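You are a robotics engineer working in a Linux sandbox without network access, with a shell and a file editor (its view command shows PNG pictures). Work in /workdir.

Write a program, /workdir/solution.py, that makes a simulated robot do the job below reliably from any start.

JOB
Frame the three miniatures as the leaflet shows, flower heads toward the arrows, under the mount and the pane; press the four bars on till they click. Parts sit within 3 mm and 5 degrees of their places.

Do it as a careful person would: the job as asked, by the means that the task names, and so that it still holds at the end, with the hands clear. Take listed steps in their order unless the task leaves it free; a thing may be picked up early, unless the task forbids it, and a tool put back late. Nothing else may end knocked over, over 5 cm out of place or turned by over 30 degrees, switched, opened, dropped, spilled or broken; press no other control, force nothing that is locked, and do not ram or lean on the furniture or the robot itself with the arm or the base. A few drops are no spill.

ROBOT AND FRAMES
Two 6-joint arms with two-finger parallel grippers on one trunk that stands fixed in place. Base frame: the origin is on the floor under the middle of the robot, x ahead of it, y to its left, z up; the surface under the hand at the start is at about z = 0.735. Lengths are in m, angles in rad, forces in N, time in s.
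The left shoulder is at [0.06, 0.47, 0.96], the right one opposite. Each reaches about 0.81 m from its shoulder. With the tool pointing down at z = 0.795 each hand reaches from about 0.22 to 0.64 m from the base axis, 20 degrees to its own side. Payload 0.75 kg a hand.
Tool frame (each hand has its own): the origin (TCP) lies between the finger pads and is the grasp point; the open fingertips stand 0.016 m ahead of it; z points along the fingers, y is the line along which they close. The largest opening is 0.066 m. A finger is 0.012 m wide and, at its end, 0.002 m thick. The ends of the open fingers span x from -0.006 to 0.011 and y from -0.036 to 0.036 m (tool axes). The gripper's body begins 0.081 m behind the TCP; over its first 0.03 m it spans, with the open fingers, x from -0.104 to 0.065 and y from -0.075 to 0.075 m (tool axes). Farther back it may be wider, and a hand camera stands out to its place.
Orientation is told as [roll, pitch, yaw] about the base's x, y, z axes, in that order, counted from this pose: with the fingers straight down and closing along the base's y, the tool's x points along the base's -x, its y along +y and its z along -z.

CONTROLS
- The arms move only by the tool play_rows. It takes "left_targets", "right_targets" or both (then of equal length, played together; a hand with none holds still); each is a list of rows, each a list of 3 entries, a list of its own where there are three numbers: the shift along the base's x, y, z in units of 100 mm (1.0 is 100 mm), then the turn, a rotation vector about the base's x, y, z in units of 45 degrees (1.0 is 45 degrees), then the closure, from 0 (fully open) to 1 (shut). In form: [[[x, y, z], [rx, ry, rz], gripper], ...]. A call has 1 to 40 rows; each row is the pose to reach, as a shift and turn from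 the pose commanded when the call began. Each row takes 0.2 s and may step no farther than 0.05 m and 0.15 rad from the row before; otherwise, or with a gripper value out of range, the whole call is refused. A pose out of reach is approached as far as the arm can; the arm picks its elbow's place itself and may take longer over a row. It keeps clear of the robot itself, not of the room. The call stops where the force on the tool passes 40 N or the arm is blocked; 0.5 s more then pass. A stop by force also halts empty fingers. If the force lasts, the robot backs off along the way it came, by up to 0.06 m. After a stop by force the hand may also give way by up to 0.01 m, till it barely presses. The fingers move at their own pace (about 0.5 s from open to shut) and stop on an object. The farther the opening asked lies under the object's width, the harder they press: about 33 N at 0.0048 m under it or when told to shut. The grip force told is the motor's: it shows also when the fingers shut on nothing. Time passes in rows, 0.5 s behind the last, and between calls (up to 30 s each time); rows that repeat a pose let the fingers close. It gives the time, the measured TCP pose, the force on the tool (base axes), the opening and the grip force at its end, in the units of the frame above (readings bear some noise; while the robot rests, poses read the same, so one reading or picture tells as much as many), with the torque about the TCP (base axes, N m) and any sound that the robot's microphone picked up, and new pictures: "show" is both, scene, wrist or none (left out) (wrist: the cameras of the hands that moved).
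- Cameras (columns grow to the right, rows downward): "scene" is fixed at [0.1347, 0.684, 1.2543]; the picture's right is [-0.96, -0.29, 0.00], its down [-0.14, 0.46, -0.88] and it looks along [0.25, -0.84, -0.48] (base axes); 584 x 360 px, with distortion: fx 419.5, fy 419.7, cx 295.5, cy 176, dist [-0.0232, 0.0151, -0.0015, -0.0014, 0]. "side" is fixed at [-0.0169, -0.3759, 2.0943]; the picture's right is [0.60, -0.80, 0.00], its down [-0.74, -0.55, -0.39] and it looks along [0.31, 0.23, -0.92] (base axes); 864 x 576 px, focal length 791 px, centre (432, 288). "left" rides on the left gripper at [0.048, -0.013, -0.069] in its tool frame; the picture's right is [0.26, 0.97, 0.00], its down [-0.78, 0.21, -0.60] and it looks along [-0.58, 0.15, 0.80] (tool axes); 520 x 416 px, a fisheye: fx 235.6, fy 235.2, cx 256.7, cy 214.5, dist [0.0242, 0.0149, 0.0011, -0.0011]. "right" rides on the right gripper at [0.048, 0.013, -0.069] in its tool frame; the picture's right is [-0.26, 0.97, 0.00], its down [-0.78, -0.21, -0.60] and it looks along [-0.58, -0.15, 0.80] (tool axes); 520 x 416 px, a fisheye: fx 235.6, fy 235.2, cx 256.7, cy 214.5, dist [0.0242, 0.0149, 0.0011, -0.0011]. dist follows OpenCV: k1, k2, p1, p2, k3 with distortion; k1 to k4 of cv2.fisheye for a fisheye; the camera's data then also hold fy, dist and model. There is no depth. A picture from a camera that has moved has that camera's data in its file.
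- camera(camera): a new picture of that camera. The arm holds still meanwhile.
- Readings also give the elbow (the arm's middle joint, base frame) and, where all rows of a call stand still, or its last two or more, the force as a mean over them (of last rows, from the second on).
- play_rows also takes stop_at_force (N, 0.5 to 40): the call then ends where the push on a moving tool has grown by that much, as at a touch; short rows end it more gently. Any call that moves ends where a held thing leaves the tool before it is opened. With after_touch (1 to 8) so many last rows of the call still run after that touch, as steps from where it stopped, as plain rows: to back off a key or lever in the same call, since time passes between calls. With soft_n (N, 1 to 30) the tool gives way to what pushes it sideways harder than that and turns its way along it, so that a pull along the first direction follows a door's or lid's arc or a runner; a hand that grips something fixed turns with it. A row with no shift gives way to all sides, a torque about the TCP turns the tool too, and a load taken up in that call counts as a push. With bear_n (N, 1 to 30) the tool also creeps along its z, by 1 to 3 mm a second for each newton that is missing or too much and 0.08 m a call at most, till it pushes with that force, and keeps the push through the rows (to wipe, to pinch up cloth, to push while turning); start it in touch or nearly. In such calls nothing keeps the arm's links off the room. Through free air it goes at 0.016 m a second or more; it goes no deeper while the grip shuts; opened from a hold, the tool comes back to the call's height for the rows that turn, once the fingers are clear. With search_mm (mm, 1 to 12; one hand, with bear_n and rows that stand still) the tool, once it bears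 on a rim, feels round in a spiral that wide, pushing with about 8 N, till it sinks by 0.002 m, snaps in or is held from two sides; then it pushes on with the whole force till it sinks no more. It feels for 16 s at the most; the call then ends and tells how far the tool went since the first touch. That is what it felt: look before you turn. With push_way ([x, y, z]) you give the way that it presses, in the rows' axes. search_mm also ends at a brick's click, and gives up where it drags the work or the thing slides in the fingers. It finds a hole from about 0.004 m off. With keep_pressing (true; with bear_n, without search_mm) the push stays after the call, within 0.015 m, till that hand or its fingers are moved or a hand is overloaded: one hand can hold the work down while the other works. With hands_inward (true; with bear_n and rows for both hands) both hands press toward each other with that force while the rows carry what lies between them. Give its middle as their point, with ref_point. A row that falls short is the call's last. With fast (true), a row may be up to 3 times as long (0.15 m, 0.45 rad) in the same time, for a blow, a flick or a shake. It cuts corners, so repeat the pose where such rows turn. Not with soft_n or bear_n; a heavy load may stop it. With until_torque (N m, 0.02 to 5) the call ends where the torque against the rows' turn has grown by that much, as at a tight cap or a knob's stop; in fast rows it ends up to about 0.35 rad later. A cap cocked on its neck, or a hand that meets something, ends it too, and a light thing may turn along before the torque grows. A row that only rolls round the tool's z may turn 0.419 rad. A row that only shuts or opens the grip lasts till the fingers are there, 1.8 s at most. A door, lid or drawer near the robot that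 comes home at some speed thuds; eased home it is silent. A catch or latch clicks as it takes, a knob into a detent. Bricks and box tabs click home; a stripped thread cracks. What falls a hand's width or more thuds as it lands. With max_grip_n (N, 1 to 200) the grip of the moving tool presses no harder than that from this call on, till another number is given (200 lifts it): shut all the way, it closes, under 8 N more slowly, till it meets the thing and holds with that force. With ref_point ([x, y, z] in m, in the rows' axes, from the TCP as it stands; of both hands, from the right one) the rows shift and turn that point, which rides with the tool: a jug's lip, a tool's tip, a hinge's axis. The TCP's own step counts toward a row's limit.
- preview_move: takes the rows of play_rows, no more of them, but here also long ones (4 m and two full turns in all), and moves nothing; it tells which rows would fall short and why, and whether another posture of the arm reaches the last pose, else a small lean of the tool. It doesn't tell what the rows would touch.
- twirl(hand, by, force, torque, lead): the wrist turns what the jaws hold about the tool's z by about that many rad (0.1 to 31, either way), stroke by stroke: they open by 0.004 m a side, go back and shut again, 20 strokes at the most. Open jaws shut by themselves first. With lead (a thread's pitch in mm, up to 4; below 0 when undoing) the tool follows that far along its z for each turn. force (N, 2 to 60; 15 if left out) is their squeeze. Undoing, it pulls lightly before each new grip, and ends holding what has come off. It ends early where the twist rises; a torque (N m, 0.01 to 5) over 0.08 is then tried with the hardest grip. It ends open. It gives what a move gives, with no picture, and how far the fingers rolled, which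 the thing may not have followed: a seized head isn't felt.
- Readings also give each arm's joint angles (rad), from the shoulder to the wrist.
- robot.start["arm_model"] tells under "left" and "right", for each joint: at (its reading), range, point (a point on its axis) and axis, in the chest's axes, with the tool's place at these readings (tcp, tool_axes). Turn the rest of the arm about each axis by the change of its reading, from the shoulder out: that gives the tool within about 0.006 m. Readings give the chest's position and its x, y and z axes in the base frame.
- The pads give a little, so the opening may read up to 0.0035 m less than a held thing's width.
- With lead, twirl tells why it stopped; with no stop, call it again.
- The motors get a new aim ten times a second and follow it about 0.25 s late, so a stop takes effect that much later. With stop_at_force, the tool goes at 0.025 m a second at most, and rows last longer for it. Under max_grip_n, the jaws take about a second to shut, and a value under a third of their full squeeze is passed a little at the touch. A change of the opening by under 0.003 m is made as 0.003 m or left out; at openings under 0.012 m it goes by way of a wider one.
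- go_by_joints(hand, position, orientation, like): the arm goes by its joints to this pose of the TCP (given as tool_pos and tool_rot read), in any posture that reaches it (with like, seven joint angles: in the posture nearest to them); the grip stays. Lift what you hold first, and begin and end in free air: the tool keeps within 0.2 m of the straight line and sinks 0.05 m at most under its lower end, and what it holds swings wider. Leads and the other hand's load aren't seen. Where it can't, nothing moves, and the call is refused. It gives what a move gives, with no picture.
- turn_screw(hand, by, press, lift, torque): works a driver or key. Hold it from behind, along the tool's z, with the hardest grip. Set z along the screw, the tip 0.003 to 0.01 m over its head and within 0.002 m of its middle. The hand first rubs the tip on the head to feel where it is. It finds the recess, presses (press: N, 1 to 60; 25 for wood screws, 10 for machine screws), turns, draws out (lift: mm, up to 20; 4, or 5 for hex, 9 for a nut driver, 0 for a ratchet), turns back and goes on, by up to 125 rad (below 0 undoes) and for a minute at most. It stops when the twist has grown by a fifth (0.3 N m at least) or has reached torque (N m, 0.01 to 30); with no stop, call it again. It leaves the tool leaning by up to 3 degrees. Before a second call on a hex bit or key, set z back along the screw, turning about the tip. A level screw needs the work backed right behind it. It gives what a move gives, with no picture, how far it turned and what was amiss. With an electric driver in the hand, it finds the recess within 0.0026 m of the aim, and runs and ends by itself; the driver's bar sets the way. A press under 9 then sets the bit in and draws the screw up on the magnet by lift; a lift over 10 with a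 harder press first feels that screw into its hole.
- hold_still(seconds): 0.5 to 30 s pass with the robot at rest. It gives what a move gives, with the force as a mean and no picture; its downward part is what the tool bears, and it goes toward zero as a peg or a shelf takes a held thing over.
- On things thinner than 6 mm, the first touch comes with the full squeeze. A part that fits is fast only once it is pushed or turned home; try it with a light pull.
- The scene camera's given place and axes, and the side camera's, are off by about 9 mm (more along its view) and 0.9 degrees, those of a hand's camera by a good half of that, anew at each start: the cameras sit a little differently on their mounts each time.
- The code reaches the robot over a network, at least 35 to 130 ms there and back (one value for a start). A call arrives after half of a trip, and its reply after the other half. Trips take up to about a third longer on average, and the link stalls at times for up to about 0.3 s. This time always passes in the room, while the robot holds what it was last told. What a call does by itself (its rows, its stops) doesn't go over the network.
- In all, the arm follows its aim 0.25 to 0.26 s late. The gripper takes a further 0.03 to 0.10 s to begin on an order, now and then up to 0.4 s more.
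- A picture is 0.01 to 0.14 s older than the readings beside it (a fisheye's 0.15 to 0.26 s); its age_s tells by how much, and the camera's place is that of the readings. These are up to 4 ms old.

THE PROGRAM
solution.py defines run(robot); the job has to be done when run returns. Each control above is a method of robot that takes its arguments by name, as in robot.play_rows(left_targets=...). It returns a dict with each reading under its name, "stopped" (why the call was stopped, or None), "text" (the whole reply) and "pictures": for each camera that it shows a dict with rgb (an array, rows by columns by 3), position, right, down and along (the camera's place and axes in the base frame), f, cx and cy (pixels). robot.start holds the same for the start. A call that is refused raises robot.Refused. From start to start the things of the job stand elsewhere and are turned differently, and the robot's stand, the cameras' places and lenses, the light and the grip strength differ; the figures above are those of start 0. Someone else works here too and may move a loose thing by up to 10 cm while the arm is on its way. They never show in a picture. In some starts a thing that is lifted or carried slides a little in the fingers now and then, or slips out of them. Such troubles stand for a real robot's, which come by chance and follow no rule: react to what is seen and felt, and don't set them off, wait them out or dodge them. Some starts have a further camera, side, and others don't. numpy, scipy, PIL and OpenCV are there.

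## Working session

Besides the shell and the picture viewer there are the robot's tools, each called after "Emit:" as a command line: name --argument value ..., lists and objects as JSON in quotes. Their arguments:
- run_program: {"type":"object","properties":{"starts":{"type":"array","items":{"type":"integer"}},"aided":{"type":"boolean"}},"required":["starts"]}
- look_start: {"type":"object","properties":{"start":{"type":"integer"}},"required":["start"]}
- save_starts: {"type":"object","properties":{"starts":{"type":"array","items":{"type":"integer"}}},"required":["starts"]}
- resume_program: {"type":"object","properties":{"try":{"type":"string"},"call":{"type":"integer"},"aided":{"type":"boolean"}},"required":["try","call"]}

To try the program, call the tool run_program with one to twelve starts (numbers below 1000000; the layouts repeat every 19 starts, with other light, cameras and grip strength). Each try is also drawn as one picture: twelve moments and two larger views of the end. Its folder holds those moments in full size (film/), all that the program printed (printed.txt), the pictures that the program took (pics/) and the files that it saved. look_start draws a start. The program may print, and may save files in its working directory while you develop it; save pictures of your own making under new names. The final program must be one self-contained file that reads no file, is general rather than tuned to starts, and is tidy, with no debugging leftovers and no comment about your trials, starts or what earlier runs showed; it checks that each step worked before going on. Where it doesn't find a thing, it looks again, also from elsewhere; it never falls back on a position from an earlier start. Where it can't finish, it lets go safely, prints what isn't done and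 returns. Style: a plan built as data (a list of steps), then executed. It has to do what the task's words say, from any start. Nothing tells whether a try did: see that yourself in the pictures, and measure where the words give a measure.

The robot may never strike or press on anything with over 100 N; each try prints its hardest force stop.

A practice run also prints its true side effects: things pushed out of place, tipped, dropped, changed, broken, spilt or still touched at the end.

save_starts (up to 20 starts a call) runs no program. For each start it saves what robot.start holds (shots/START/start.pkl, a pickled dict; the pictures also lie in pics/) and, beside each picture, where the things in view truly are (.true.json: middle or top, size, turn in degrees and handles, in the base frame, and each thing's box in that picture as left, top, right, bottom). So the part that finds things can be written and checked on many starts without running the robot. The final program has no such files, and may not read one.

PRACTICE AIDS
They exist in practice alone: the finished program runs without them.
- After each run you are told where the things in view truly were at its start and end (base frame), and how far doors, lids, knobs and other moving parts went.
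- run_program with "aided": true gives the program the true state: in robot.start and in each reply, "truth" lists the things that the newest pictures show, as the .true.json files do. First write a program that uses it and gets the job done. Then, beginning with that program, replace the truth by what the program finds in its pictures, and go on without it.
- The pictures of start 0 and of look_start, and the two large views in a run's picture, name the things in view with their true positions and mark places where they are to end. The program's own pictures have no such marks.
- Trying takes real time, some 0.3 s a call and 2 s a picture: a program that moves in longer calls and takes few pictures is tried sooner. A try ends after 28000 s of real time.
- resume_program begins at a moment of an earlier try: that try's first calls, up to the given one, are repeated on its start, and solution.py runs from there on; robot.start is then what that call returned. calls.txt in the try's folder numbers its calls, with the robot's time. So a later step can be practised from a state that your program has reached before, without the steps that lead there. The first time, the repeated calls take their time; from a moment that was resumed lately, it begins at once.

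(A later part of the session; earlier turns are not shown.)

```bash
cd /workdir; cat src/e_scene.py src/f_things.py
```

```text
# ---------------------------------------------------------------- what is known about the scene

TABLE = 0.735
TRUNK = trunk_shape()


@dataclass(eq=False)
class Thing:
    """A thing and its pose: in the base frame, or in the frame of the hand or thing that holds it.

    `rest` is its pose when it lies over the base's origin, `slack` how far its height and tilts may differ
    from that, and `turns` the yaws to look for. To be known in a picture, the share `whole` of its edges
    has to be in sight, and the share `sure` of these has to be found. To be followed, `enough` have to be.
    """
    name: str
    shape: Shape
    rest: np.ndarray = None
    slack: tuple = (0.3, 0.1, 0.1)
    turns: tuple = (-180, 0)
    whole: float = 0.8
    sure: float = 0.6
    enough: float = 0.55
    least: float = 3.0
    pose: np.ndarray = None
    holder: object = None
    slot: slice = None
    lost_at: np.ndarray = None
    seated: bool = False

    def now(self):
        return self.holder.now() @ self.pose if self.holder else self.pose

    def error_rates(self):
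        return np.eye(6)

    @property
    def framed(self):
        return isinstance(self.holder, Thing) and not self.holder.shape.plain

    @property
    def sought(self):
        """The shape that is looked for in pictures."""
        return self.shape

    def back_in_place(self):
        """Whether it lies where it was missed."""
        return self.lost_at is not None and norm(gap(self.lost_at, self.now())[:3]) < 8 * MM

    def lying(self, shift_mm, yaw_deg):
        """The covariance of the pose of the thing, lying about a place and a yaw."""
        height, roll, pitch = self.slack
        return spread([shift_mm, shift_mm, height], [roll, pitch, yaw_deg], inv(pose(axes=self.rest[:3, :3])))

    def recognised(self, view, fit, sides):
        """The thing's pose in the camera if it is what its shape was fitted to, otherwise None."""
        past = [view.ends(self.shape, fit.pose, axis)[1] for axis in (X_AXIS, Y_AXIS)]
        alike = (sides[:4] > 0.55).sum() >= 3 if self.shape.plain or self.shape.glassy else sides[4] > 0.72
        return fit.pose if alike and np.max(past) < 1 else None

    def confirmed(self, view, fit):
        """Whether the fit to a close picture bears out that the thing lies where it is thought to."""
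        return fit.crosswise > 0.5


class Scene:
    """A Kalman filter over the things' poses and over the errors of the arms' readings."""

    def __init__(self):
        self.doubt = np.zeros((0, 0))
        self.things, self.hands = [], []

    def enrol(self, doubt):
        self.doubt = block_diag(self.doubt, doubt)
        return slice(len(self.doubt) - len(doubt), len(self.doubt))

    def put(self, thing, at, doubt, holder=None):
        """Sets a thing's pose anew, whatever was known of it before."""
        if thing not in self.things:
            self.things.append(thing)
        thing.pose, thing.holder, thing.slot = at, holder, thing.slot or self.enrol(doubt)
        self.doubt[thing.slot] = self.doubt[:, thing.slot] = 0
        self.loosen(thing, doubt)

    def forget(self, thing):
        self.things = self.besides(thing)

    def loosen(self, thing, doubt):
        self.doubt[thing.slot, thing.slot] += doubt

    def sight(self, hand, thing):
        """A thing's pose in a hand's camera, and the rates of that pose with the filter's values."""
        rates = np.zeros((6, len(self.doubt)))
        at = thing.now()
        for body, sign in ((thing, 1), (hand, -1)):
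            while body:
                rates[:, body.slot] += sign * adjoint(inv(at) @ body.now()) @ body.error_rates()
                body = body.holder
        return inv(hand.camera()) @ at, rates

    def knows(self, *things):
        return all(thing in self.things and (not isinstance(thing.holder, Thing) or self.knows(thing.holder))
                   for thing in things)

    def besides(self, *things):
        return [other for other in self.things if other not in things]

    def hiders(self, hand, thing):
        into = inv(hand.camera())
        return [(other.shape, into @ other.now()) for other in self.besides(thing)
                if not other.shape.glassy and other.shape.plain <= thing.shape.glassy]

    def match(self, hand, view, thing, extra=0, start=None):
        """Fits a thing to a picture. Gives the fit, and a function that takes it into the filter."""
        expected, rates = self.sight(hand, thing)
        doubt = rates @ self.doubt @ rates.T + spread(0.15, 0.1) + extra
        fit = view.fit(thing.sought, expected, doubt, self.hiders(hand, thing), thing.least, start)

        def accept():
            self.loosen(thing, extra)
            gain = self.doubt @ rates.T @ inv(doubt)
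            self.doubt -= gain @ (doubt - inv(inv(doubt) + fit.information)) @ gain.T
            self.doubt = (self.doubt + self.doubt.T) / 2
            self.correct(gain @ six_of(inv(expected) @ fit.pose))
        return fit, accept

    def correct(self, change):
        for thing in self.things:
            thing.pose = thing.pose @ motion(change[thing.slot])
        for hand in self.hands:
            hand.errors += change[hand.slot]
            self.doubt[hand.slot, hand.slot][:6, :6] += np.eye(6) * (0.04 * norm(change[hand.slot][:6])) ** 2

    def track(self, hand, view, thing, leeway=None):
        """Takes a picture of a thing into the filter, with some leeway if that fits better. Gives the fit, if any.

        The pictures of a held thing are all alike, so they count only where they show a change: for a short
        thing at both of its ends, since one of them alone is easily mistaken.
        """
        fit, accept = self.match(hand, view, thing)
        if leeway is not None:
            wide, accept_wide = self.match(hand, view, thing, leeway)
            if wide.merit > 1.13 * fit.merit + 1:
                fit, accept = wide, accept_wide
        if fit.found < 10 or fit.share < thing.enough:
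            return None
        if thing.holder is not hand:
            accept()
        elif fit.offset(self.sight(hand, thing)[0]) > 0.35 and (fit.crosswise > 0.7 or thing.shape.size[0] > 0.05):
            doubt = self.doubt[thing.slot, thing.slot].copy()
            accept()
            self.put(thing, thing.pose, doubt, hand)
        return fit

    def discover(self, hand, view, thing, low, high, masked, frame=None):
        """Searches a picture for a thing that lies on a part of the table, or on the frame. Tells whether it was found."""
        camera, free, fits, thing.holder = hand.camera(), copy.copy(view), [], frame
        rest, into = (flat(0, 0, TABLE + 23 * MM), inv(frame.now())) if frame else (thing.rest, np.eye(4))
        for other in masked:
            if thing not in (other, other.holder) and len(other.shape.points) and other.shape.plain <= thing.shape.plain:
                hull = carry(inv(camera) @ other.now(), other.shape.hull)
                free.clear = free.clear & ~view.lens.covered(hull, 4 * other.shape.plain)
        yaws = np.arange(*np.array(thing.turns) * DEG, min(8 * DEG, 4.5 * MM / thing.shape.size[0]))
        for at in free.scan(thing.sought, camera, rest, yaws, low, high):
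            self.put(thing, into @ at, thing.lying(6, 4), frame)
            fit = self.match(hand, view, thing)[0]
            whole = free.shows(view.project(carry(fit.pose, thing.sought.points))).mean()
            if whole > thing.whole and fit.share > thing.sure:
                fits.append((fit, view.sides(thing.sought, fit.pose, self.hiders(hand, thing))))
        for fit, sides in sorted(fits, key=lambda pair: -pair[0].merit):
            at = thing.recognised(view, fit, sides)
            if at is not None:
                seen = camera @ at
                self.put(thing, into @ flat(*seen[:2, 3], 0, yaw_of(seen)) @ rest, thing.lying(100, 30), frame)
                self.match(hand, view, thing, start=at)[1]()
                return True
        self.forget(thing)
        return False


class Hand:
    """An arm with its camera, and where its tool truly is.

    The errors of its readings are six joint offsets, a shift of the shoulder, and a small rest
    at the tool that changes as the arm moves.
    """
    REST = spread(0.6, 0.25)
    holder = None

    def __init__(self, robot, scene, side):
        self.robot, self.scene, self.side = robot, scene, side
        self.arm = Arm(robot, side)
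        self.chain = self.arm.chain
        self.lens = Lens(robot.start["pictures"][side], self.arm.read)
        self.calibrated = self.lens.calibrate(robot.start["pictures"][side]["rgb"], self.arm.opening)
        self.errors = np.zeros(15)
        self.slot = scene.enrol(block_diag(np.diag((np.r_[20, 8, 8, 30, 35, 55, 3, 3, 3] * 1e-3) ** 2), self.REST))
        self.last_look, self.camera_gap, self.shunned = self.arm.read, np.zeros(3), []
        scene.hands.append(self)

    def now(self):
        tool = self.chain.forward(self.arm.angles + self.errors[:6])[0]
        return pose(self.errors[6:9]) @ tool @ motion(self.errors[9:])

    def camera(self):
        return self.now() @ self.lens.mount

    def error_rates(self):
        tool, rates = self.chain.forward(self.arm.angles + self.errors[:6])
        return np.hstack([np.kron(np.eye(2), tool[:3, :3].T) @ np.hstack([rates, np.eye(6, 3)]), np.eye(6)])

    def angles_for(self, goal, near=None):
        near = self.arm.angles if near is None else near
        goal = pose(-self.errors[6:9]) @ goal @ inv(motion(self.errors[9:]))
        return self.chain.inverse(goal, near + self.errors[:6]) - self.errors[:6]

    def can_take(self, goal, opening):
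        """Whether the tool can stand at this pose, with the joints clear of their stops and the hand of the trunk."""
        angles = self.angles_for(goal, self.chain.posture(goal))
        tool = pose(self.errors[6:9]) @ self.chain.forward(angles + self.errors[:6])[0]
        gripper = carry(self.chain.forward(angles)[0], np.vstack(gripper_points(opening)))
        return (norm(gap(tool, goal)[:3]) < 5 * MM and self.chain.room(angles) > 0.02 and angles[4] > 0.25
                and TRUNK.distance(gripper).min() > 6 * MM)

    def load(self):
        return next((thing for thing in self.scene.things if thing.holder is self), None)

    def bulk(self):
        """Points on the gripper and on what it holds, in the tool's frame."""
        load = self.load()
        return np.vstack([*gripper_points(FULL_OPENING), *([carry(load.pose, load.shape.hull)] if load else [])])

    def picture(self):
        """Takes a picture: anew, and with new readings, if the arm seems to have crept since it was last read."""
        for _ in range(3):
            reply, last_gap = self.robot.camera(camera=self.side), self.camera_gap
            picture = reply["pictures"][self.side]
            self.arm.snaps += "snap" in reply["text"]
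            self.camera_gap = gap(self.arm.read @ self.lens.nominal, camera_pose(picture))[:3]
            if norm(self.camera_gap - last_gap) < 0.5 * MM:
                break
            self.arm.take(self.robot.hold_still(seconds=0.5))
        return self.view_of(picture)

    def view_of(self, picture):
        step = gap(self.last_look, self.arm.read)
        kept = np.exp(-0.01 - norm(step[:3]) / 0.3 - norm(step[3:]) / 1.5)
        self.errors[9:] *= kept
        fade(self.scene.doubt, slice(self.slot.stop - 6, self.slot.stop), kept, self.REST)
        self.last_look = self.arm.read
        self.calibrated = self.calibrated or self.lens.calibrate(picture["rgb"], self.arm.opening)
        return View(self.lens, picture["rgb"], self.arm.opening)
# ---------------------------------------------------------------- the things of the job

LEANS = np.arange(-20, 36, 5) * DEG
HALF_TURN = flat(0, 0, 0, np.pi)


def opening_for(width):
    return min(width + 12 * MM, FULL_OPENING)


def leaning_grips(holds):
    """The tool's poses in a thing's frame, and how awkward each is.

    Each hold has an awkwardness, a yaw, an offset along the jaws and a height for the fingertips.
    """
    grips, costs = [], []
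    for (cost, yaw, offset, tips), flip, lean in itertools.product(holds, (0, np.pi), LEANS):
        axes = leaning_down(yaw + flip, lean)
        place = carry(flat(0, 0, 0, yaw), [offset, 0, tips + 5 * MM * abs(np.sin(lean))])
        grips.append(pose(place - axes @ FINGERTIPS, axes))
        costs.append(cost + (lean / (20 * DEG if lean > 0 else 10 * DEG)) ** 2)
    return np.array(grips), np.array(costs)


class Leaflet(Thing):
    def hues(self, view, at):
        """For each window of the drawing from above, how much it shows of each flower's hue."""
        inks = [view.ink(at @ pose(window), 5 * MM)[1].mean(0) for window in DRAWN_WINDOWS]
        return np.array(inks) @ np.array(list(FLOWER_HUES.values())).T

    def recognised(self, view, fit, sides):
        index, likeness = view.likenesses(self.shape, fit.pose, ())
        drawn = self.shape.outline @ DARK > 0
        found = (likeness[drawn[index]] > 0.7).sum() / drawn.sum()
        return fit.pose if fit.error < 0.36 and sides[2] > 0.5 and found > 0.7 else None


@dataclass(eq=False)
class Part(Thing):
    """A thing that goes into the frame.

    `seats` are its places there, `rims` the heights above them of what it has to slip past, and `proud` is how
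    far above them it is let go. It is `seated` once it was seen there, and `fast` once it is in for good:
    from then on it counts as a piece of the frame, to which it adds the shape `inlaid`.
    """
    inlaid: Shape = None
    seats: tuple = ()
    rims: tuple = ()
    proud: float = 0.0
    fast: bool = False
    stands = ()
    rolls = (0,)

    def holds(self):
        """Where the jaws may close on it."""
        raise NotImplementedError

    def confirmed(self, view, fit):
        return self.framed or max(view.ends(self.shape, fit.pose, X_AXIS)[1]) < 1

    def misfit(self, target):
        """How far its lower corners lie from a target's: the most sideways, the least and the most in height."""
        offsets = carry(inv(target) @ self.now(), self.shape.corners) - self.shape.corners
        return np.abs(offsets[:, :2]).max(), offsets[:, 2].min(), offsets[:, 2].max()

    def corners_held(self):
        return carry(self.pose, self.shape.corners)

    def rolled(self, grips, roll):
        """Grips turned about the part's length, with the lower fingertip about as high as before."""
        return pose(Z_AXIS * abs(np.sin(roll)) * (self.opening / 2 - 4 * MM), turn(X_AXIS * roll)) @ grips

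    @property
    def width(self):
        return 2 * self.shape.size[1]

    @property
    def opening(self):
        return opening_for(self.width)


class Miniature(Part):
    stands = MINIATURE_STANDS

    def holds(self):
        return [((offset / 8) ** 2, yaw, offset * MM, 1.2 * MM) for yaw in (0, np.pi / 2) for offset in (-6, -3, 0, 3, 6)]

    def recognised(self, view, fit, sides):
        points, ink = view.ink(fit.pose @ pose(self.shape.size * Z_AXIS), 18 * MM)
        heads = {colour: np.maximum(ink @ hue - 0.6 * norm(ink, axis=1), 0) for colour, hue in FLOWER_HUES.items()}
        colour = max(heads, key=lambda colour: heads[colour].sum())
        if sides.min() < 0.6 or not self.name.startswith(colour) or heads[colour].mean() < 0.006:
            return None
        u, v, _ = heads[colour] @ points
        return fit.pose @ flat(0, 0, 0, np.round(np.arctan2(-u, v) / (90 * DEG)) * 90 * DEG)

    def confirmed(self, view, fit):
        if not view.shows(view.project(carry(fit.pose, 0.8 * self.shape.hull))).all():
            return True
        at = self.recognised(view, fit, np.ones(5))
        return at is not None and np.allclose(at, fit.pose)


class Sheet(Part):
    stands = SHEET_STANDS

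    @property
    def sought(self):
        return self.inlaid if self.inlaid and self.seated else self.shape

    def holds(self):
        """The fingertips reach below it: below the pane only so far that it is inside the rim when they meet the mount."""
        deep = [(abs(notch) / 40 + (offset / 8) ** 2, 0, (notch + offset) * MM, -(self.proud or 3 * MM))
                for notch in (-60, 0, 60) for offset in (-6, -3, 0, 3, 6)]
        return deep + [(12 + abs(notch) / 3, 0, notch * MM, 0) for notch in (-60, 0, 60)]


class Bar(Part):
    rolls = np.arange(-15, 16, 5) * DEG

    @property
    def sought(self):
        return self.inlaid if self.framed or isinstance(self.holder, Hand) else self.shape

    def holds(self):
        farthest = 0.7 * self.shape.size[0] - 12 * MM
        return [((offset / (0.6 * self.shape.size[0])) ** 2, 0, offset, 3 * MM)
                for offset in np.linspace(-farthest, farthest, 7)]

    def recognised(self, view, fit, sides):
        flanked = sides[2:4].min() > 0.25 and sides[2:4].max() > 0.85 and sides[4] > 0.78
        return fit.pose if flanked and view.ends(self.sought, fit.pose, X_AXIS) == ([1, 1], [-1, -1]) else None

    def confirmed(self, view, fit):
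        short_of, past = view.ends(self.shape, fit.pose, X_AXIS)
        return self.framed or min(short_of) >= 0 >= max(past)


class Kit:
    """Everything that lies on the table."""

    def __init__(self):
        def lying(height):
            return flat(0, 0, TABLE + height * MM)

        def either_way(*seats):
            return tuple(seat @ flip for seat in seats for flip in (np.eye(4), HALF_TURN))

        self.table = Thing("table", table_shape(), lying(0))
        self.trunk = Thing("trunk", TRUNK, np.eye(4))
        self.frame = Thing("frame", frame_shape(), lying(0), turns=(-150, -30), whole=0.7, sure=0.85, enough=0.65)
        self.leaflet = Leaflet("leaflet", leaflet_shape(), lying(1) @ pose(axes=turn(X_AXIS * 75.5 * DEG)), (1, 1, 0.2),
                               (-105, -75), whole=0.6, sure=0.7)
        self.boards = [Thing(f"{which} board", board_shape(), lying(0), whole=0.7, sure=0.8) for which in ("one", "other")]
        self.miniatures = [Miniature(f"{colour} miniature", miniature_shape(), lying(7), (7, 3, 3), (-135, -45),
                                     whole=0.95, sure=0.85, inlaid=miniature_shape(True), rims=(5.6 * MM,))
                           for colour in FLOWER_HUES]
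        self.mount = Sheet("mount", mount_shape(), lying(9), (7, 3, 2), sure=0.75, enough=0.5,
                           inlaid=mount_shape(True), seats=either_way(flat(0, 0, 19.8 * MM)), rims=(5.2 * MM,))
        self.pane = Sheet("pane", pane_shape(), lying(9), (7, 3, 2), sure=0.5, enough=0.5, least=1.0,
                          seats=either_way(flat(0, 0, 21.8 * MM)), rims=(3.2 * MM,), proud=2 * MM)
        long_seats = either_way(*(flat(0, v * MM, 25 * MM) for v in (37, -37)))
        short_seats = either_way(*(flat(u * MM, 0, 25 * MM, np.pi / 2) for u in (102, -102)))
        self.long_bars = [Bar(f"{which} long bar", bar_shape(112.4), lying(3), (4, 8, 2), enough=0.45, seats=long_seats,
                              inlaid=bar_shape(112.4, True), rims=(6 * MM,), proud=1.5 * MM)
                          for which in ("first", "second")]
        self.short_bars = [Bar(f"{which} short bar", bar_shape(26), lying(3), (4, 8, 8), whole=0.9, enough=0.45,
                               seats=short_seats, inlaid=bar_shape(26, True), rims=(12.6 * MM, 6 * MM), proud=1.5 * MM)
                           for which in ("first", "second")]
        self.spanned, self.pictures_spot = np.zeros((0, 3)), None
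        self.bars = self.long_bars + self.short_bars
        self.parts = [self.mount, *self.miniatures, *self.bars, self.pane]

    def loose_parts(self):
        return [part for part in self.parts if not part.seated]
```

```bash
cd /workdir; cat src/g_move.py src/h_plan.py
```

```text
# ---------------------------------------------------------------- paths

CRUISE = TABLE + 0.07
LONGEST_REACH = 0.587


def distances(points, things, farthest=0.03):
    """How far each point lies from the nearest of the things, up to a limit."""
    least = np.full(points.shape[:-1], farthest)
    for thing in things:
        local = carry(inv(thing.now()), points)
        near = ((local > thing.shape.hull[0] - farthest) & (local < thing.shape.hull[-1] + farthest)).all(-1)
        least[near] = np.minimum(least[near], thing.shape.distance(local[near]))
    return least


def joint_path(hand, tools, angles):
    path = [angles]
    for tool in tools:
        path.append(hand.angles_for(tool, path[-1]))
    return path[1:]


def line(start, goal, step=0.02):
    way = gap(start, goal)
    count = max(2, int(max(norm(way[:3]) / step, norm(way[3:]) / 0.12)) + 1)
    return [moved(start, way * k / count) for k in range(1, count + 1)]


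def arc(chain, start, goal, bulge, long_way):
    """Poses along an arc round the shoulder that bulges along x, with the hand spinning the short or the long way."""
    ends = []
    for tool in (start, goal):
        wrist = chain.wrist(tool) - chain.shoulder
        ends.append(np.array([np.hypot(*wrist[:2]), np.arctan2(wrist[1], wrist[0]), wrist[2], heading(tool)]))
    leans = [turn(-Z_AXIS * heading(tool)) @ tool[:3, :3] for tool in (start, goal)]
    lean = turn_of(leans[1] @ leans[0].T)
    way = ends[1] - ends[0]
    way[3] = wrapped(way[3]) - long_way * np.copysign(2 * np.pi, wrapped(way[3]))
    length = norm(way[:3] * [1, 0.6, 1]) + 3 * abs(bulge)
    count = int(max(length / 0.04, np.hypot(way[3], norm(lean)) / 0.13)) + 2
    tools = []
    for share in np.arange(1, count + 1) / count:
        radius, bearing, height, yaw = ends[0] + share * way
        axes = turn(Z_AXIS * yaw) @ turn(lean * share) @ leans[0]
        ahead = radius * np.cos(bearing) + bulge * np.sin(np.pi * share) ** 0.6
        wrist = chain.shoulder + [ahead, radius * np.sin(bearing), height]
        tools.append(pose(wrist + chain.hand_length * axes[:, 2], axes))
    return np.array(tools)


def swing(hand, start, goal):
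    """Poses along the way on which all joints turn evenly."""
    chain = hand.chain
    first, last = chain.inverse(start, hand.arm.angles), chain.inverse(goal, chain.posture(goal))
    return np.array([chain.forward(angles)[0] for angles in np.linspace(first, last, int(norm(last - first) / 0.08) + 3)[1:]])


def flight(hand, goal):
    """The joint path up, over and down to a pose that keeps clearest of the things. None if there is none."""
    start, bulk, obstacles = hand.now(), hand.bulk(), hand.scene.besides(hand.load())
    over = [raised(tool, max(0, CRUISE - carry(tool, bulk)[:, 2].min())) for tool in (start, goal)]
    rise = line(start, over[0]) if over[0][2, 3] > start[2, 3] + 2 * MM else []
    fall = line(over[1], goal) if over[1][2, 3] > goal[2, 3] + 2 * MM else []
    arcs = [arc(hand.chain, *over, *way) for way in itertools.product((0, -0.04, 0.04, -0.09, 0.09, -0.15), (False, True))]
    options = []
    for tools in (*arcs, swing(hand, *over)):
        room = distances(carry_all(tools, bulk), obstacles).min(1)
        reach = norm(hand.chain.wrist(tools) - hand.chain.shoulder, axis=1)
        if room.min() > min(0.004, room[0] - MM, room[-1] - MM) and reach.max() < LONGEST_REACH + 0.012:
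            options.append((len(tools) + (np.maximum(0.025 - room, 0) ** 2).sum() / 0.005 ** 2, tools))
    for _, tools in sorted(options, key=lambda option: option[0]):
        path = joint_path(hand, [*rise, *tools, *fall], hand.arm.angles)
        if all(hand.chain.room(angles) > 0 for angles in path[len(rise):]):
            return path
    return None
# ---------------------------------------------------------------- choosing hands, grips and resting places

LEG_COST = 10.0
TOUCH_OPENING = 4 * MM


class Trouble(Exception):
    """Something did not go as meant; the step may be tried again."""


@dataclass
class Leg:
    """One carry of a part: by which hand, in which grip, and to which pose on which thing."""
    hand: Hand
    grip: np.ndarray
    support: Thing
    place: np.ndarray

    def target(self):
        return self.support.now() @ self.place

    def over(self, part, height):
        """The tool's pose that holds the part so high above its target."""
        return raised(self.target(), height) @ inv(part.pose)

    def slid(self, part):
        """Whether the held part has left this grip."""
        slide = six_of(pose(-FINGERTIPS) @ part.pose @ self.grip @ pose(FINGERTIPS))
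        return norm(slide[:3]) > 2.5 * MM or norm(slide[3:]) > 5 * DEG

    def check_grip(self, part):
        if self.slid(part):
            raise Trouble(f"the {part.name} slid in the jaws")


def strain(hand, wrists):
    """A cost for how far the arm has to stretch; endless beyond its reach."""
    reach = norm(wrists - hand.chain.shoulder, axis=-1)
    return np.where(reach > LONGEST_REACH, np.inf, (np.maximum(reach - 0.52, 0) / 0.03) ** 2)


def hindrance(tools, opening, things):
    """A cost for how near the gripper comes to the things; endless where it would run into them."""
    fingers, body = (carry_all(tools, points) for points in gripper_points(opening))
    by_fingers, by_body = distances(fingers + 2 * MM * Z_AXIS, things).min(-1), distances(body, things).min(-1)
    cost = np.interp(by_fingers / MM, (-2, 0, 0.8, 2, 3), (120, 14, 4, 1, 0))
    cost += (np.maximum(20 * MM - by_body, 0) / (6 * MM)) ** 2
    return np.where((by_fingers < -2 * MM) | (by_body < 8 * MM), np.inf, cost)


def mistrust(hand, tools):
    """A cost for poses like those where this hand was in trouble."""
    cost = np.zeros(len(tools))
    for tool in hand.shunned:
        near = norm(tools[:, :2, 3] - tool[:2, 3], axis=1) < 0.03
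        cost += 6 * near * np.exp(-(norm(tools[:, :3, :3] - tool[:3, :3], axis=(1, 2)) / 0.25) ** 2)
    return cost


def free_places(scene, kit, part, margin=6 * MM):
    """The level places on a board, or on the table between the things, that have room for a part."""
    others, cell = scene.besides(part, kit.table, kit.trunk), 5 * MM
    grid = lattice(np.arange(0.1, 0.8, cell), np.arange(-0.7, 0.7, cell), [TABLE])[:, :, 0]
    beyond = ((grid < kit.spanned.min(0) + cell) | (grid > kit.spanned.max(0) - cell))[..., :2].any(2)
    level = np.where(distances(grid + 3 * MM * Z_AXIS, others) < 2 * MM, 6 * MM, 0)
    level[(distances(grid + 14 * MM * Z_AXIS, others) < 7 * MM) | beyond] = np.nan
    places = np.array([flat(x, y, TABLE, yaw) for x, y, yaw in itertools.product(
        np.arange(0.26, 0.6, 0.02), np.arange(-0.5, 0.51, 0.02), np.arange(8) * np.pi / 4)])
    footprint = lattice(*(np.linspace(-half, half, int(half / cell) + 2) for half in part.shape.size[:2] + margin), [0])
    cells = np.rint((carry_all(places, footprint.reshape(-1, 3)) - grid[0, 0]) / cell).astype(int)
    heights = level[cells[..., 0], cells[..., 1]]
    return [(kit.table, inv(kit.table.now()) @ raised(place, height[0]))
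            for place, height in zip(places, heights) if np.ptp(height) == 0]


def resting_places(scene, kit, part):
    """Where a part can be put down and taken anew: on the free stands and, but for a sheet, on level places."""
    others = [other for other in kit.parts if other in scene.besides(part)]
    stands = [(board, stand) for board in kit.boards if board in scene.things and len(board.shape.boxes) > 1
              for stand in part.stands if distances(carry(board.now() @ stand, part.shape.points), others).min() > 4 * MM]
    return stands if isinstance(part, Sheet) else stands + free_places(scene, kit, part)


def cheapest_chain(cost, awkward, final):
    """The cheapest chain of up to three legs from place 0 to a final place, given a cost for each place and hold.

    Gives its cost and its legs as (from, hold, to).
    """
    to_go, choices = np.where(final, 0, np.inf), []
    for _ in range(3):
        onward = cost + to_go[:, None]
        totals = cost + onward.min(0) + awkward + LEG_COST
        choices.append((totals.argmin(1), onward.argmin(0)))
        to_go = np.where(final, 0, totals.min(1))
    place, chain = 0, []
    for holds, ends in reversed(choices):
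        if not final[place]:
            chain.append((place, holds[place], ends[holds[place]]))
            place = chain[-1][2]
    return to_go[0], chain


def effort(hands, tools, opening, things):
    """For each hand, a cost for taking each of the tool's poses."""
    return hindrance(tools, opening, things) + [strain(hand, hand.chain.wrist(tools)) + mistrust(hand, tools) for hand in hands]


def route(scene, part, goals, rests=()):
    """The cost and the first leg of the easiest way to one of the goals, by way of resting places if need be."""
    places, hands, others = [(part, np.eye(4)), *goals, *rests], scene.hands, scene.besides(part)
    poses = np.array([support.now() @ place for support, place in places])
    final = np.isin(np.arange(len(places)), 1 + np.arange(len(goals)))
    grips, awkward = leaning_grips(part.holds())
    held = part.holder in hands
    if held:
        grips, awkward = np.vstack([grips, [inv(part.pose)]]), np.r_[awkward, 3]
    cost = np.stack([strain(hand, carry_all(poses, hand.chain.wrist(grips))) for hand in hands], 1)
    if held:
        cost[0], rolls = np.inf, np.zeros(cost.shape[1:])
        cost[0, hands.index(part.holder), -1] = -3
    else:
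        rolled = np.array([effort(hands, poses[0] @ part.rolled(grips, roll), part.opening, others) + (roll / (4 * DEG)) ** 2
                           for roll in part.rolls])
        cost[0], rolls = rolled.min(0), np.take(part.rolls, rolled.argmin(0))
    weighed, tried = {0}, {(0, side, len(grips) - 1) for side in (0, 1) if held}

    def grip_at(place, side, grip):
        return part.rolled(grips[grip], rolls[side, grip] * (place == 0))

    while True:
        total, chain = cheapest_chain(cost.reshape(len(places), -1), np.tile(awkward, len(hands)), final)
        if np.isinf(total):
            return total, None
        stops = [(place, *divmod(hold, len(grips))) for start, hold, end in chain for place in (start, end)]
        unweighed = {stop[0] for stop in stops} - weighed
        if unweighed:
            for place in unweighed:
                cost[place] = effort(hands, poses[place] @ grips, part.opening, others)
            weighed |= unweighed
        elif tried.issuperset(stops):
            return total, Leg(hands[stops[0][1]], grip_at(*stops[0]), *places[stops[1][0]])
        else:
            for stop in set(stops) - tried:
                if not hands[stop[1]].can_take(poses[stop[0]] @ grip_at(*stop), part.opening):
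                    cost[stop] = np.inf
            tried.update(stops)


def tipped(upset, grip):
    """The lowest pose over a level place from which a part in this grip falls over, and how far it drops from there."""
    fingers, body = gripper_points(upset.opening)
    options = []
    for vector in upset.tips:
        tip = pose(axes=turn(vector)) @ pose(-upset.shape.hull.mean(0))
        lowest = carry(tip, upset.shape.hull)[:, 2].min()
        lift = max(MM - lowest, 3 * MM - carry(tip @ grip, fingers)[:, 2].min(), 13 * MM - carry(tip @ grip, body)[:, 2].min())
        options.append((raised(tip, lift), lift + lowest))
    return min(options, key=lambda option: option[1])


def tipping_pose(scene, kit, upset):
    """Where the hand that holds a part best lets it fall over: low, with room, and where it can be taken up again."""
    hand, grip, lifts = upset.holder, inv(upset.pose), np.array([0, 10, 20, 30]) * MM
    tool, tools, costs = tipped(upset, grip)[0] @ grip, [], []
    for margin, cost in ((16 * MM, 0), (6 * MM, 5)):
        for support, place in free_places(scene, kit, upset, margin):
            at = support.now() @ place
            far = min(strain(each, at[:3, 3] + 0.2 * Z_AXIS).clip(0, 8) for each in scene.hands)
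            tools += [raised(at @ tool, lift) for lift in lifts]
            costs += [cost + far + (lift / (8 * MM)) ** 2 for lift in lifts]
    tools = np.reshape(tools, (-1, 4, 4))
    return tools[easiest([hand], [tools], upset.opening, scene.besides(upset), costs)[1]]


def touching(point, axes):
    """The tool's pose with the lowest edge of its shut fingertips at a point."""
    return pose(point - axes @ (FINGERTIPS + X_AXIS * np.clip(-40 * MM * axes[2, 0], -5 * MM, 5 * MM)), axes)


def easiest(hands, tools, opening, things, awkward=0):
    """The hand that takes all poses of a column of the tool's poses most easily, and that column."""
    cost = np.max([effort(hands, row, opening, things) for row in tools], 0) + awkward
    for side, hand in enumerate(hands):
        away = tools[0] - hand.now()
        cost[side] += 0.3 * norm(away[:, :3, :3], axis=(1, 2)) + 3 * norm(away[:, :3, 3], axis=1)
    for side, column in zip(*np.unravel_index(np.argsort(cost, None), cost.shape)):
        if cost[side, column] < np.inf and all(hands[side].can_take(row[column], opening) for row in tools):
            return hands[side], column
    raise Trouble("no hand gets there")


def toucher(scene, points):
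    """The hand, and the tool's axes, that suit best to push down on some points with the shut fingertips."""
    turns = np.array(list(itertools.product(np.arange(12) * 30 * DEG, LEANS[LEANS >= 0])))
    axes = np.array([leaning_down(*angles) for angles in turns])
    tools = np.array([[raised(touching(point, each), 5 * MM) for each in axes] for point in points])
    hand, column = easiest(scene.hands, tools, TOUCH_OPENING, scene.things, (turns[:, 1] / (12 * DEG)) ** 2)
    return hand, axes[column]
```

```bash
cd /workdir; cat src/i_skills.py
```

```text
# ---------------------------------------------------------------- skills

TIP_POINTS = FINGERTIPS + np.array([(20, 0, 0), (-10, 17, 0), (-10, -17, 0)]) * MM


class Worker:
    """Looks, moves, picks, lays and presses."""

    def __init__(self, robot):
        self.scene, self.kit = Scene(), Kit()
        self.hands = [Hand(robot, self.scene, side) for side in ("left", "right")]
        self.clicks_counted = 0
        for fixed in (self.kit.table, self.kit.trunk):
            self.scene.put(fixed, fixed.rest, spread(0.01, 0.01))

    def clicks(self):
        return sum(hand.arm.snaps for hand in self.hands)

    def look(self, hand, *loose):
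        """Takes a picture and follows the things in it, of which some may have moved. Gives it and their fits."""
        view, fits, load = hand.picture(), {}, hand.load()
        for thing in sorted(self.scene.things, key=lambda thing: (thing is not load, -len(thing.shape.boxes))):
            if len(thing.shape.points) and self.scene.knows(thing) and norm(gap(thing.now(), hand.now())[:3]) < 0.4:
                leeway = thing.lying(5, 3) if thing in loose else None
                if thing is load:
                    leeway = spread([4, 0.2, 4], [1, 8, 1], inv(load.pose) @ pose(FINGERTIPS))
                fits[thing] = self.scene.track(hand, view, thing, leeway)
        return view, {thing: fit for thing, fit in fits.items() if fit}

    def lose(self, thing, reason):
        thing.lost_at, thing.seated = thing.now(), False
        self.scene.forget(thing)
        raise Trouble(f"the {thing.name} {reason}")

    def confirm(self, hand, thing):
        """Looks whether a thing is still in its place. One that was missed and then found there again is believed."""
        view, fits = self.look(hand, thing)
        invisible = not len(thing.shape.points) or (thing.shape.glassy and thing.framed)
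        if not (thing.back_in_place() or invisible or (thing in fits and thing.confirmed(view, fits[thing]))):
            self.lose(thing, "is not where it was")

    def go(self, hand, path, free=True):
        arrived, part = hand.arm.follow(path, free), hand.load()
        reason = hand.arm.reply["stopped"] or "it could not reach its goal"
        if part and not arrived:
            self.jaws(hand, 0)
        if part and hand.arm.opening < part.width - 6 * MM:
            self.lose(part, f"slipped out of the {hand.side} hand")
        if not arrived:
            hand.shunned.append(hand.chain.forward(path[-1] + hand.errors[:6])[0])
            raise Trouble(f"the {hand.side} hand stopped: {reason}")

    def steer(self, hand, goal, free=True):
        self.go(hand, joint_path(hand, line(hand.now(), goal), hand.arm.angles), free)

    def fly(self, hand, goal):
        path = flight(hand, goal)
        if path is None:
            hand.shunned.append(goal)
            raise Trouble(f"the {hand.side} hand has no clear way to its goal")
        self.go(hand, path)

    def park(self, hand):
        goal = pose((0.3, np.copysign(0.52, hand.chain.shoulder[1]), 0.92), leaning_down(0))
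        if norm(gap(hand.now(), goal)[:3]) > 0.05:
            self.fly(hand, goal)

    def travel(self, hand, goal, opening=None):
        """Takes the other hand out of the way and this one to a pose, setting empty jaws on the way."""
        self.park(next(other for other in self.hands if other is not hand))
        if opening is not None and not hand.load():
            hand.arm.closure = 1 - opening / FULL_OPENING
        self.fly(hand, goal)

    def jaws(self, hand, opening):
        hand.arm.closure = 1 - opening / FULL_OPENING
        hand.arm.play([hand.arm.aim])

    def nudge(self, hand, goal, points, free=True):
        """A small move by the joints that promise the least error at some points that ride with the tool.

        A joint that slides comes to rest a little off, the more so after a very short slide.
        """
        tool, rates = hand.now(), hand.error_rates()[:, :6]
        weights = np.array([1, 1, 0.5])
        rows = np.vstack([weights[:, None] * (tool[:3, :3] @ (rates[:3] + np.cross(rates[3:].T, point).T))
                          for point in points] + [0.08 * tool[:3, :3] @ rates[3:]])
        wanted = np.r_[((carry(goal, points) - carry(tool, points)) * weights).ravel(), 0.08 * gap(tool, goal)[3:]]
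        options = []
        for chosen in itertools.product((0, 1), repeat=6):
            if any(chosen):
                step = np.linalg.lstsq(rows * chosen, wanted, rcond=1e-6)[0] * chosen
                slip = np.interp(np.abs(step), [0.001, 0.005], [0.0025, 0.0012]) * chosen
                options.append((norm(wanted - rows @ step) ** 2 + norm(rows * slip) ** 2, step))
        self.go(hand, [hand.arm.angles + min(options, key=lambda option: option[0])[1]], free)

    def settle(self, hand, goal, points, sideways, upward, free=True):
        """Nudges the tool until some points that ride with it are near their goal. Tells whether they were at once."""
        for count in range(8):
            off = np.abs(carry(goal, points) - carry(hand.now(), points))
            if off[:, :2].max() < sideways and off[:, 2].max() < upward:
                break
            self.nudge(hand, goal, points, free)
        return count == 0

    def grasp(self, hand, thing, grip, width):
        """Comes down round a thing, looking on the way, and shuts the jaws where it has this width."""
        planned, opening = thing.now(), opening_for(width)
        top = thing.shape.size[2] - carry(grip, FINGERTIPS)[2] + 5 * MM * abs(grip[2, 0])
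        points = carry(inv(grip), thing.shape.corners.clip(-0.05, 0.05))

        def over(height):
            return raised(thing.now() @ grip, height)

        self.travel(hand, over(0.075), opening)
        for height in (top + 0.02, top + 0.005):
            self.confirm(hand, thing)
            change = gap(planned, thing.now())
            if norm(change[:3]) > 0.015 or norm(change[3:]) > 8 * DEG:
                raise Trouble(f"the {thing.name} lies otherwise than it seemed from afar")
            self.steer(hand, over(height))
        for height, sideways, upward in np.array([(top / MM + 3.5, 1.1, 1.5), (0, 2, 0.7), (0, 2, 1)]) * MM:
            self.settle(hand, over(height), points, sideways, upward, free=height > 0)
            if thing not in self.look(hand)[1]:
                self.steer(hand, raised(hand.now(), 0.03))
                self.lose(thing, "moved as the fingers came down")
        self.jaws(hand, 0)
        if abs(hand.arm.opening - width + 1.5 * MM) > 3.5 * MM + 10 * MM * abs(grip[2, 1]):
            self.jaws(hand, opening)
            hand.shunned.append(hand.now())
            self.lose(thing, "was not caught by the jaws")

    def pick(self, hand, part, grip):
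        roll = abs(grip[2, 1]) / DEG
        self.grasp(hand, part, grip, part.width)
        held = inv(hand.now()) @ part.now()
        held[1, 3] -= carry(held, part.shape.size * Z_AXIS / 2)[1]
        doubt = spread([0.8, 0.3, 0.8 + roll / 10], [0.8 + roll / 2, 1, 1], inv(held) @ pose(FINGERTIPS))
        self.scene.put(part, held, doubt, hand)
        self.look(hand)
        self.steer(hand, raised(hand.now(), 0.03))
        self.look(hand)

    def lay(self, part, leg):
        """Carries a held part over its place and lowers it, anew each time it lands on a rim. Tells whether it got down."""
        hand, framed = leg.hand, leg.support is self.kit.frame
        rims, proud, play = (part.rims, part.proud, 0.5 * MM) if framed else ((0,), MM, 2.5 * MM)
        self.travel(hand, leg.over(part, rims[0] + 0.04))
        self.confirm(hand, leg.support)
        leg.check_grip(part)
        self.steer(hand, leg.over(part, rims[0] + 0.014))
        self.confirm(hand, leg.support)
        for along in np.array([0, 0, 0, 0, 0.6, -0.6, 0, 1, -1]) * MM:
            aim = replace(leg, place=leg.place @ pose(along * X_AXIS))
            rim = next((rim for rim in rims if part.misfit(aim.target())[2] > rim - 2 * MM), rims[-1])
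            for _ in range(3):
                leg.check_grip(part)
                self.settle(hand, aim.over(part, rim + 0.0025), part.corners_held(), play, 1.3 * MM)
                self.look(hand)
                if part.misfit(aim.target())[0] < 1.4 * play:
                    break
            if self.lower(part, aim, rims[-1], proud, play):
                return True
        return False

    def lower(self, part, leg, rim, proud, play):
        """Lowers a part in short steps. Tells whether it is down, or at least too deep inside the rim to be lifted."""
        stalls = 0
        for _ in range(12):
            before = part.misfit(leg.target())[1]
            self.nudge(leg.hand, leg.over(part, max(before - 3 * MM, proud - MM)), part.corners_held(), free=False)
            self.scene.loosen(self.kit.frame, spread([0.2, 0.2, 0], [0, 0, 0.1]))
            self.look(leg.hand, leg.support)
            aside, lowest, highest = part.misfit(leg.target())
            inside = (lowest + highest) / 2 < rim - 1.8 * MM and rim > proud + 2 * MM
            if highest < proud + 1.3 * MM if inside else (highest < proud + 2.5 * MM and aside < 1.5 * play):
                return True
            stalls += lowest > before - 0.7 * MM
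            if leg.slid(part) or stalls >= (6 if inside else 2):
                break
        return inside

    def release(self, part, leg):
        """Opens the jaws, rises and looks how the part lies."""
        hand = leg.hand
        self.jaws(hand, min(part.opening, part.width + 8 * MM))
        at = inv(leg.target()) @ part.now()
        self.scene.put(part, leg.place @ flat(*at[:2, 3], 0, yaw_of(at)), spread([0.7, 0.7, 1.5], [1.5, 1, 1]), leg.support)
        part.seated, part.lost_at = part.framed, None
        self.steer(hand, raised(hand.now(), 0.035))
        self.confirm(hand, part)
        aside, _, highest = part.misfit(leg.target())
        part.seated = part.framed and (part.shape.glassy or (aside < 2.2 * MM and highest < part.proud + 3.3 * MM))

    def put_down(self, part):
        for places in (resting_places, free_places):
            leg = route(self.scene, part, places(self.scene, self.kit, part))[1]
            if leg:
                self.lay(part, leg)
                return self.release(part, leg)
        raise Trouble(f"there is no place to put the {part.name} down")

    def turn_over(self, upset):
        """Takes up a part that has fallen over, tips it past its balance on a free place and lets it down there."""
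        others = self.scene.besides(upset)
        if upset.holder not in self.hands:
            grips, awkward = leaning_grips(upset.holds())
            awkward += [(tipped(upset, grip)[1] / (6 * MM)) ** 2 for grip in grips]
            hand, column = easiest(self.hands, [upset.now() @ grips], upset.opening, others, awkward)
            self.pick(hand, upset, grips[column])
        hand = upset.holder
        goal = tipping_pose(self.scene, self.kit, upset)
        self.travel(hand, raised(goal, 0.01))
        self.settle(hand, goal, TIP_POINTS, 4 * MM, 1.2 * MM, free=False)
        self.jaws(hand, upset.opening)
        self.scene.forget(upset)
        upset.original.lost_at = upset.now()
        self.steer(hand, raised(pose(-0.03 * goal[:3, 2] * (1, 1, 0)) @ goal, 5 * MM))

    def let_go(self, hand):
        """Lowers what the hand holds onto whatever is beneath it, and opens the jaws."""
        part, drops = hand.load(), np.arange(0, 0.4, 2 * MM)
        points = carry_all(np.array([raised(hand.now(), -drop) for drop in drops]),
                           np.vstack([hand.bulk(), carry(part.pose, part.shape.points)]))
        drop = drops[(distances(points, self.scene.besides(part)).min(1) < 2 * MM).argmax()]
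        hand.arm.follow(joint_path(hand, line(hand.now(), raised(hand.now(), -drop)), hand.arm.angles), free=False)
        self.jaws(hand, part.opening)
        self.scene.put(part, part.now(), part.lying(5, 3))

    def touch(self, hand, axes, thing, point):
        """Sets the shut fingertips down lightly on a point of the frame or of a thing in it. Gives their height."""
        def over(height):
            return raised(touching(carry(thing.now(), point), axes), height)

        self.travel(hand, over(0.04), TOUCH_OPENING)
        self.confirm(hand, self.kit.frame)
        self.steer(hand, over(0.014))
        self.look(hand)
        self.settle(hand, over(0.006), TIP_POINTS, 1.2 * MM, 1.5 * MM)
        for height in (0.002, -0.002, -0.004):
            self.nudge(hand, over(height), TIP_POINTS, free=False)
        return carry(hand.now(), FINGERTIPS)[2] - self.kit.frame.now()[2, 3]

    def rub(self, hand, shifts):
        """Moves the fingertips along a level track while they bear on what they touch, leading them where they lag."""
        start = hand.now()
        for shift in shifts:
            goal, lead = pose(shift) @ start, -3 * MM * Z_AXIS
            for _ in range(3):
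                self.steer(hand, pose(lead) @ goal, free=False)
                lag = gap(hand.now(), goal)[:3] * (1, 1, 0)
                if norm(lag) < MM:
                    break
                lead = lead + lag.clip(-3 * MM, 3 * MM)

    def rub_about(self, hand, size):
        """Rubs to and fro across and along the frame, so that a part that lies on a rim drops in."""
        track = np.array([(0, 1, 0), (0, -1, 0), (0, 0, 0), (1, 0, 0), (-1, 0, 0), (0, 0, 0)])
        self.rub(hand, size * track @ self.kit.frame.now()[:3, :3].T)

    def bear_down(self, hand):
        """Pushes straight down, harder and harder, until there is a click. Tells whether there was one."""
        arm, snaps, start, aim = hand.arm, hand.arm.snaps, hand.now(), hand.arm.aim
        for _ in range(13):
            drift = carry(hand.now(), FINGERTIPS) - carry(start, FINGERTIPS)
            aim = pose((-0.7 * drift[0], -0.7 * drift[1], -3 * MM)) @ aim
            if arm.snaps > snaps or norm(drift) > 6 * MM or not arm.play([aim]):
                break
        return arm.snaps > snaps

    def lift_off(self, hand):
        self.steer(hand, raised(hand.now(), 0.035))
        self.scene.loosen(self.kit.frame, spread([1.5, 1.5, 0], [0, 0, 0.8]))
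        self.confirm(hand, self.kit.frame)
```

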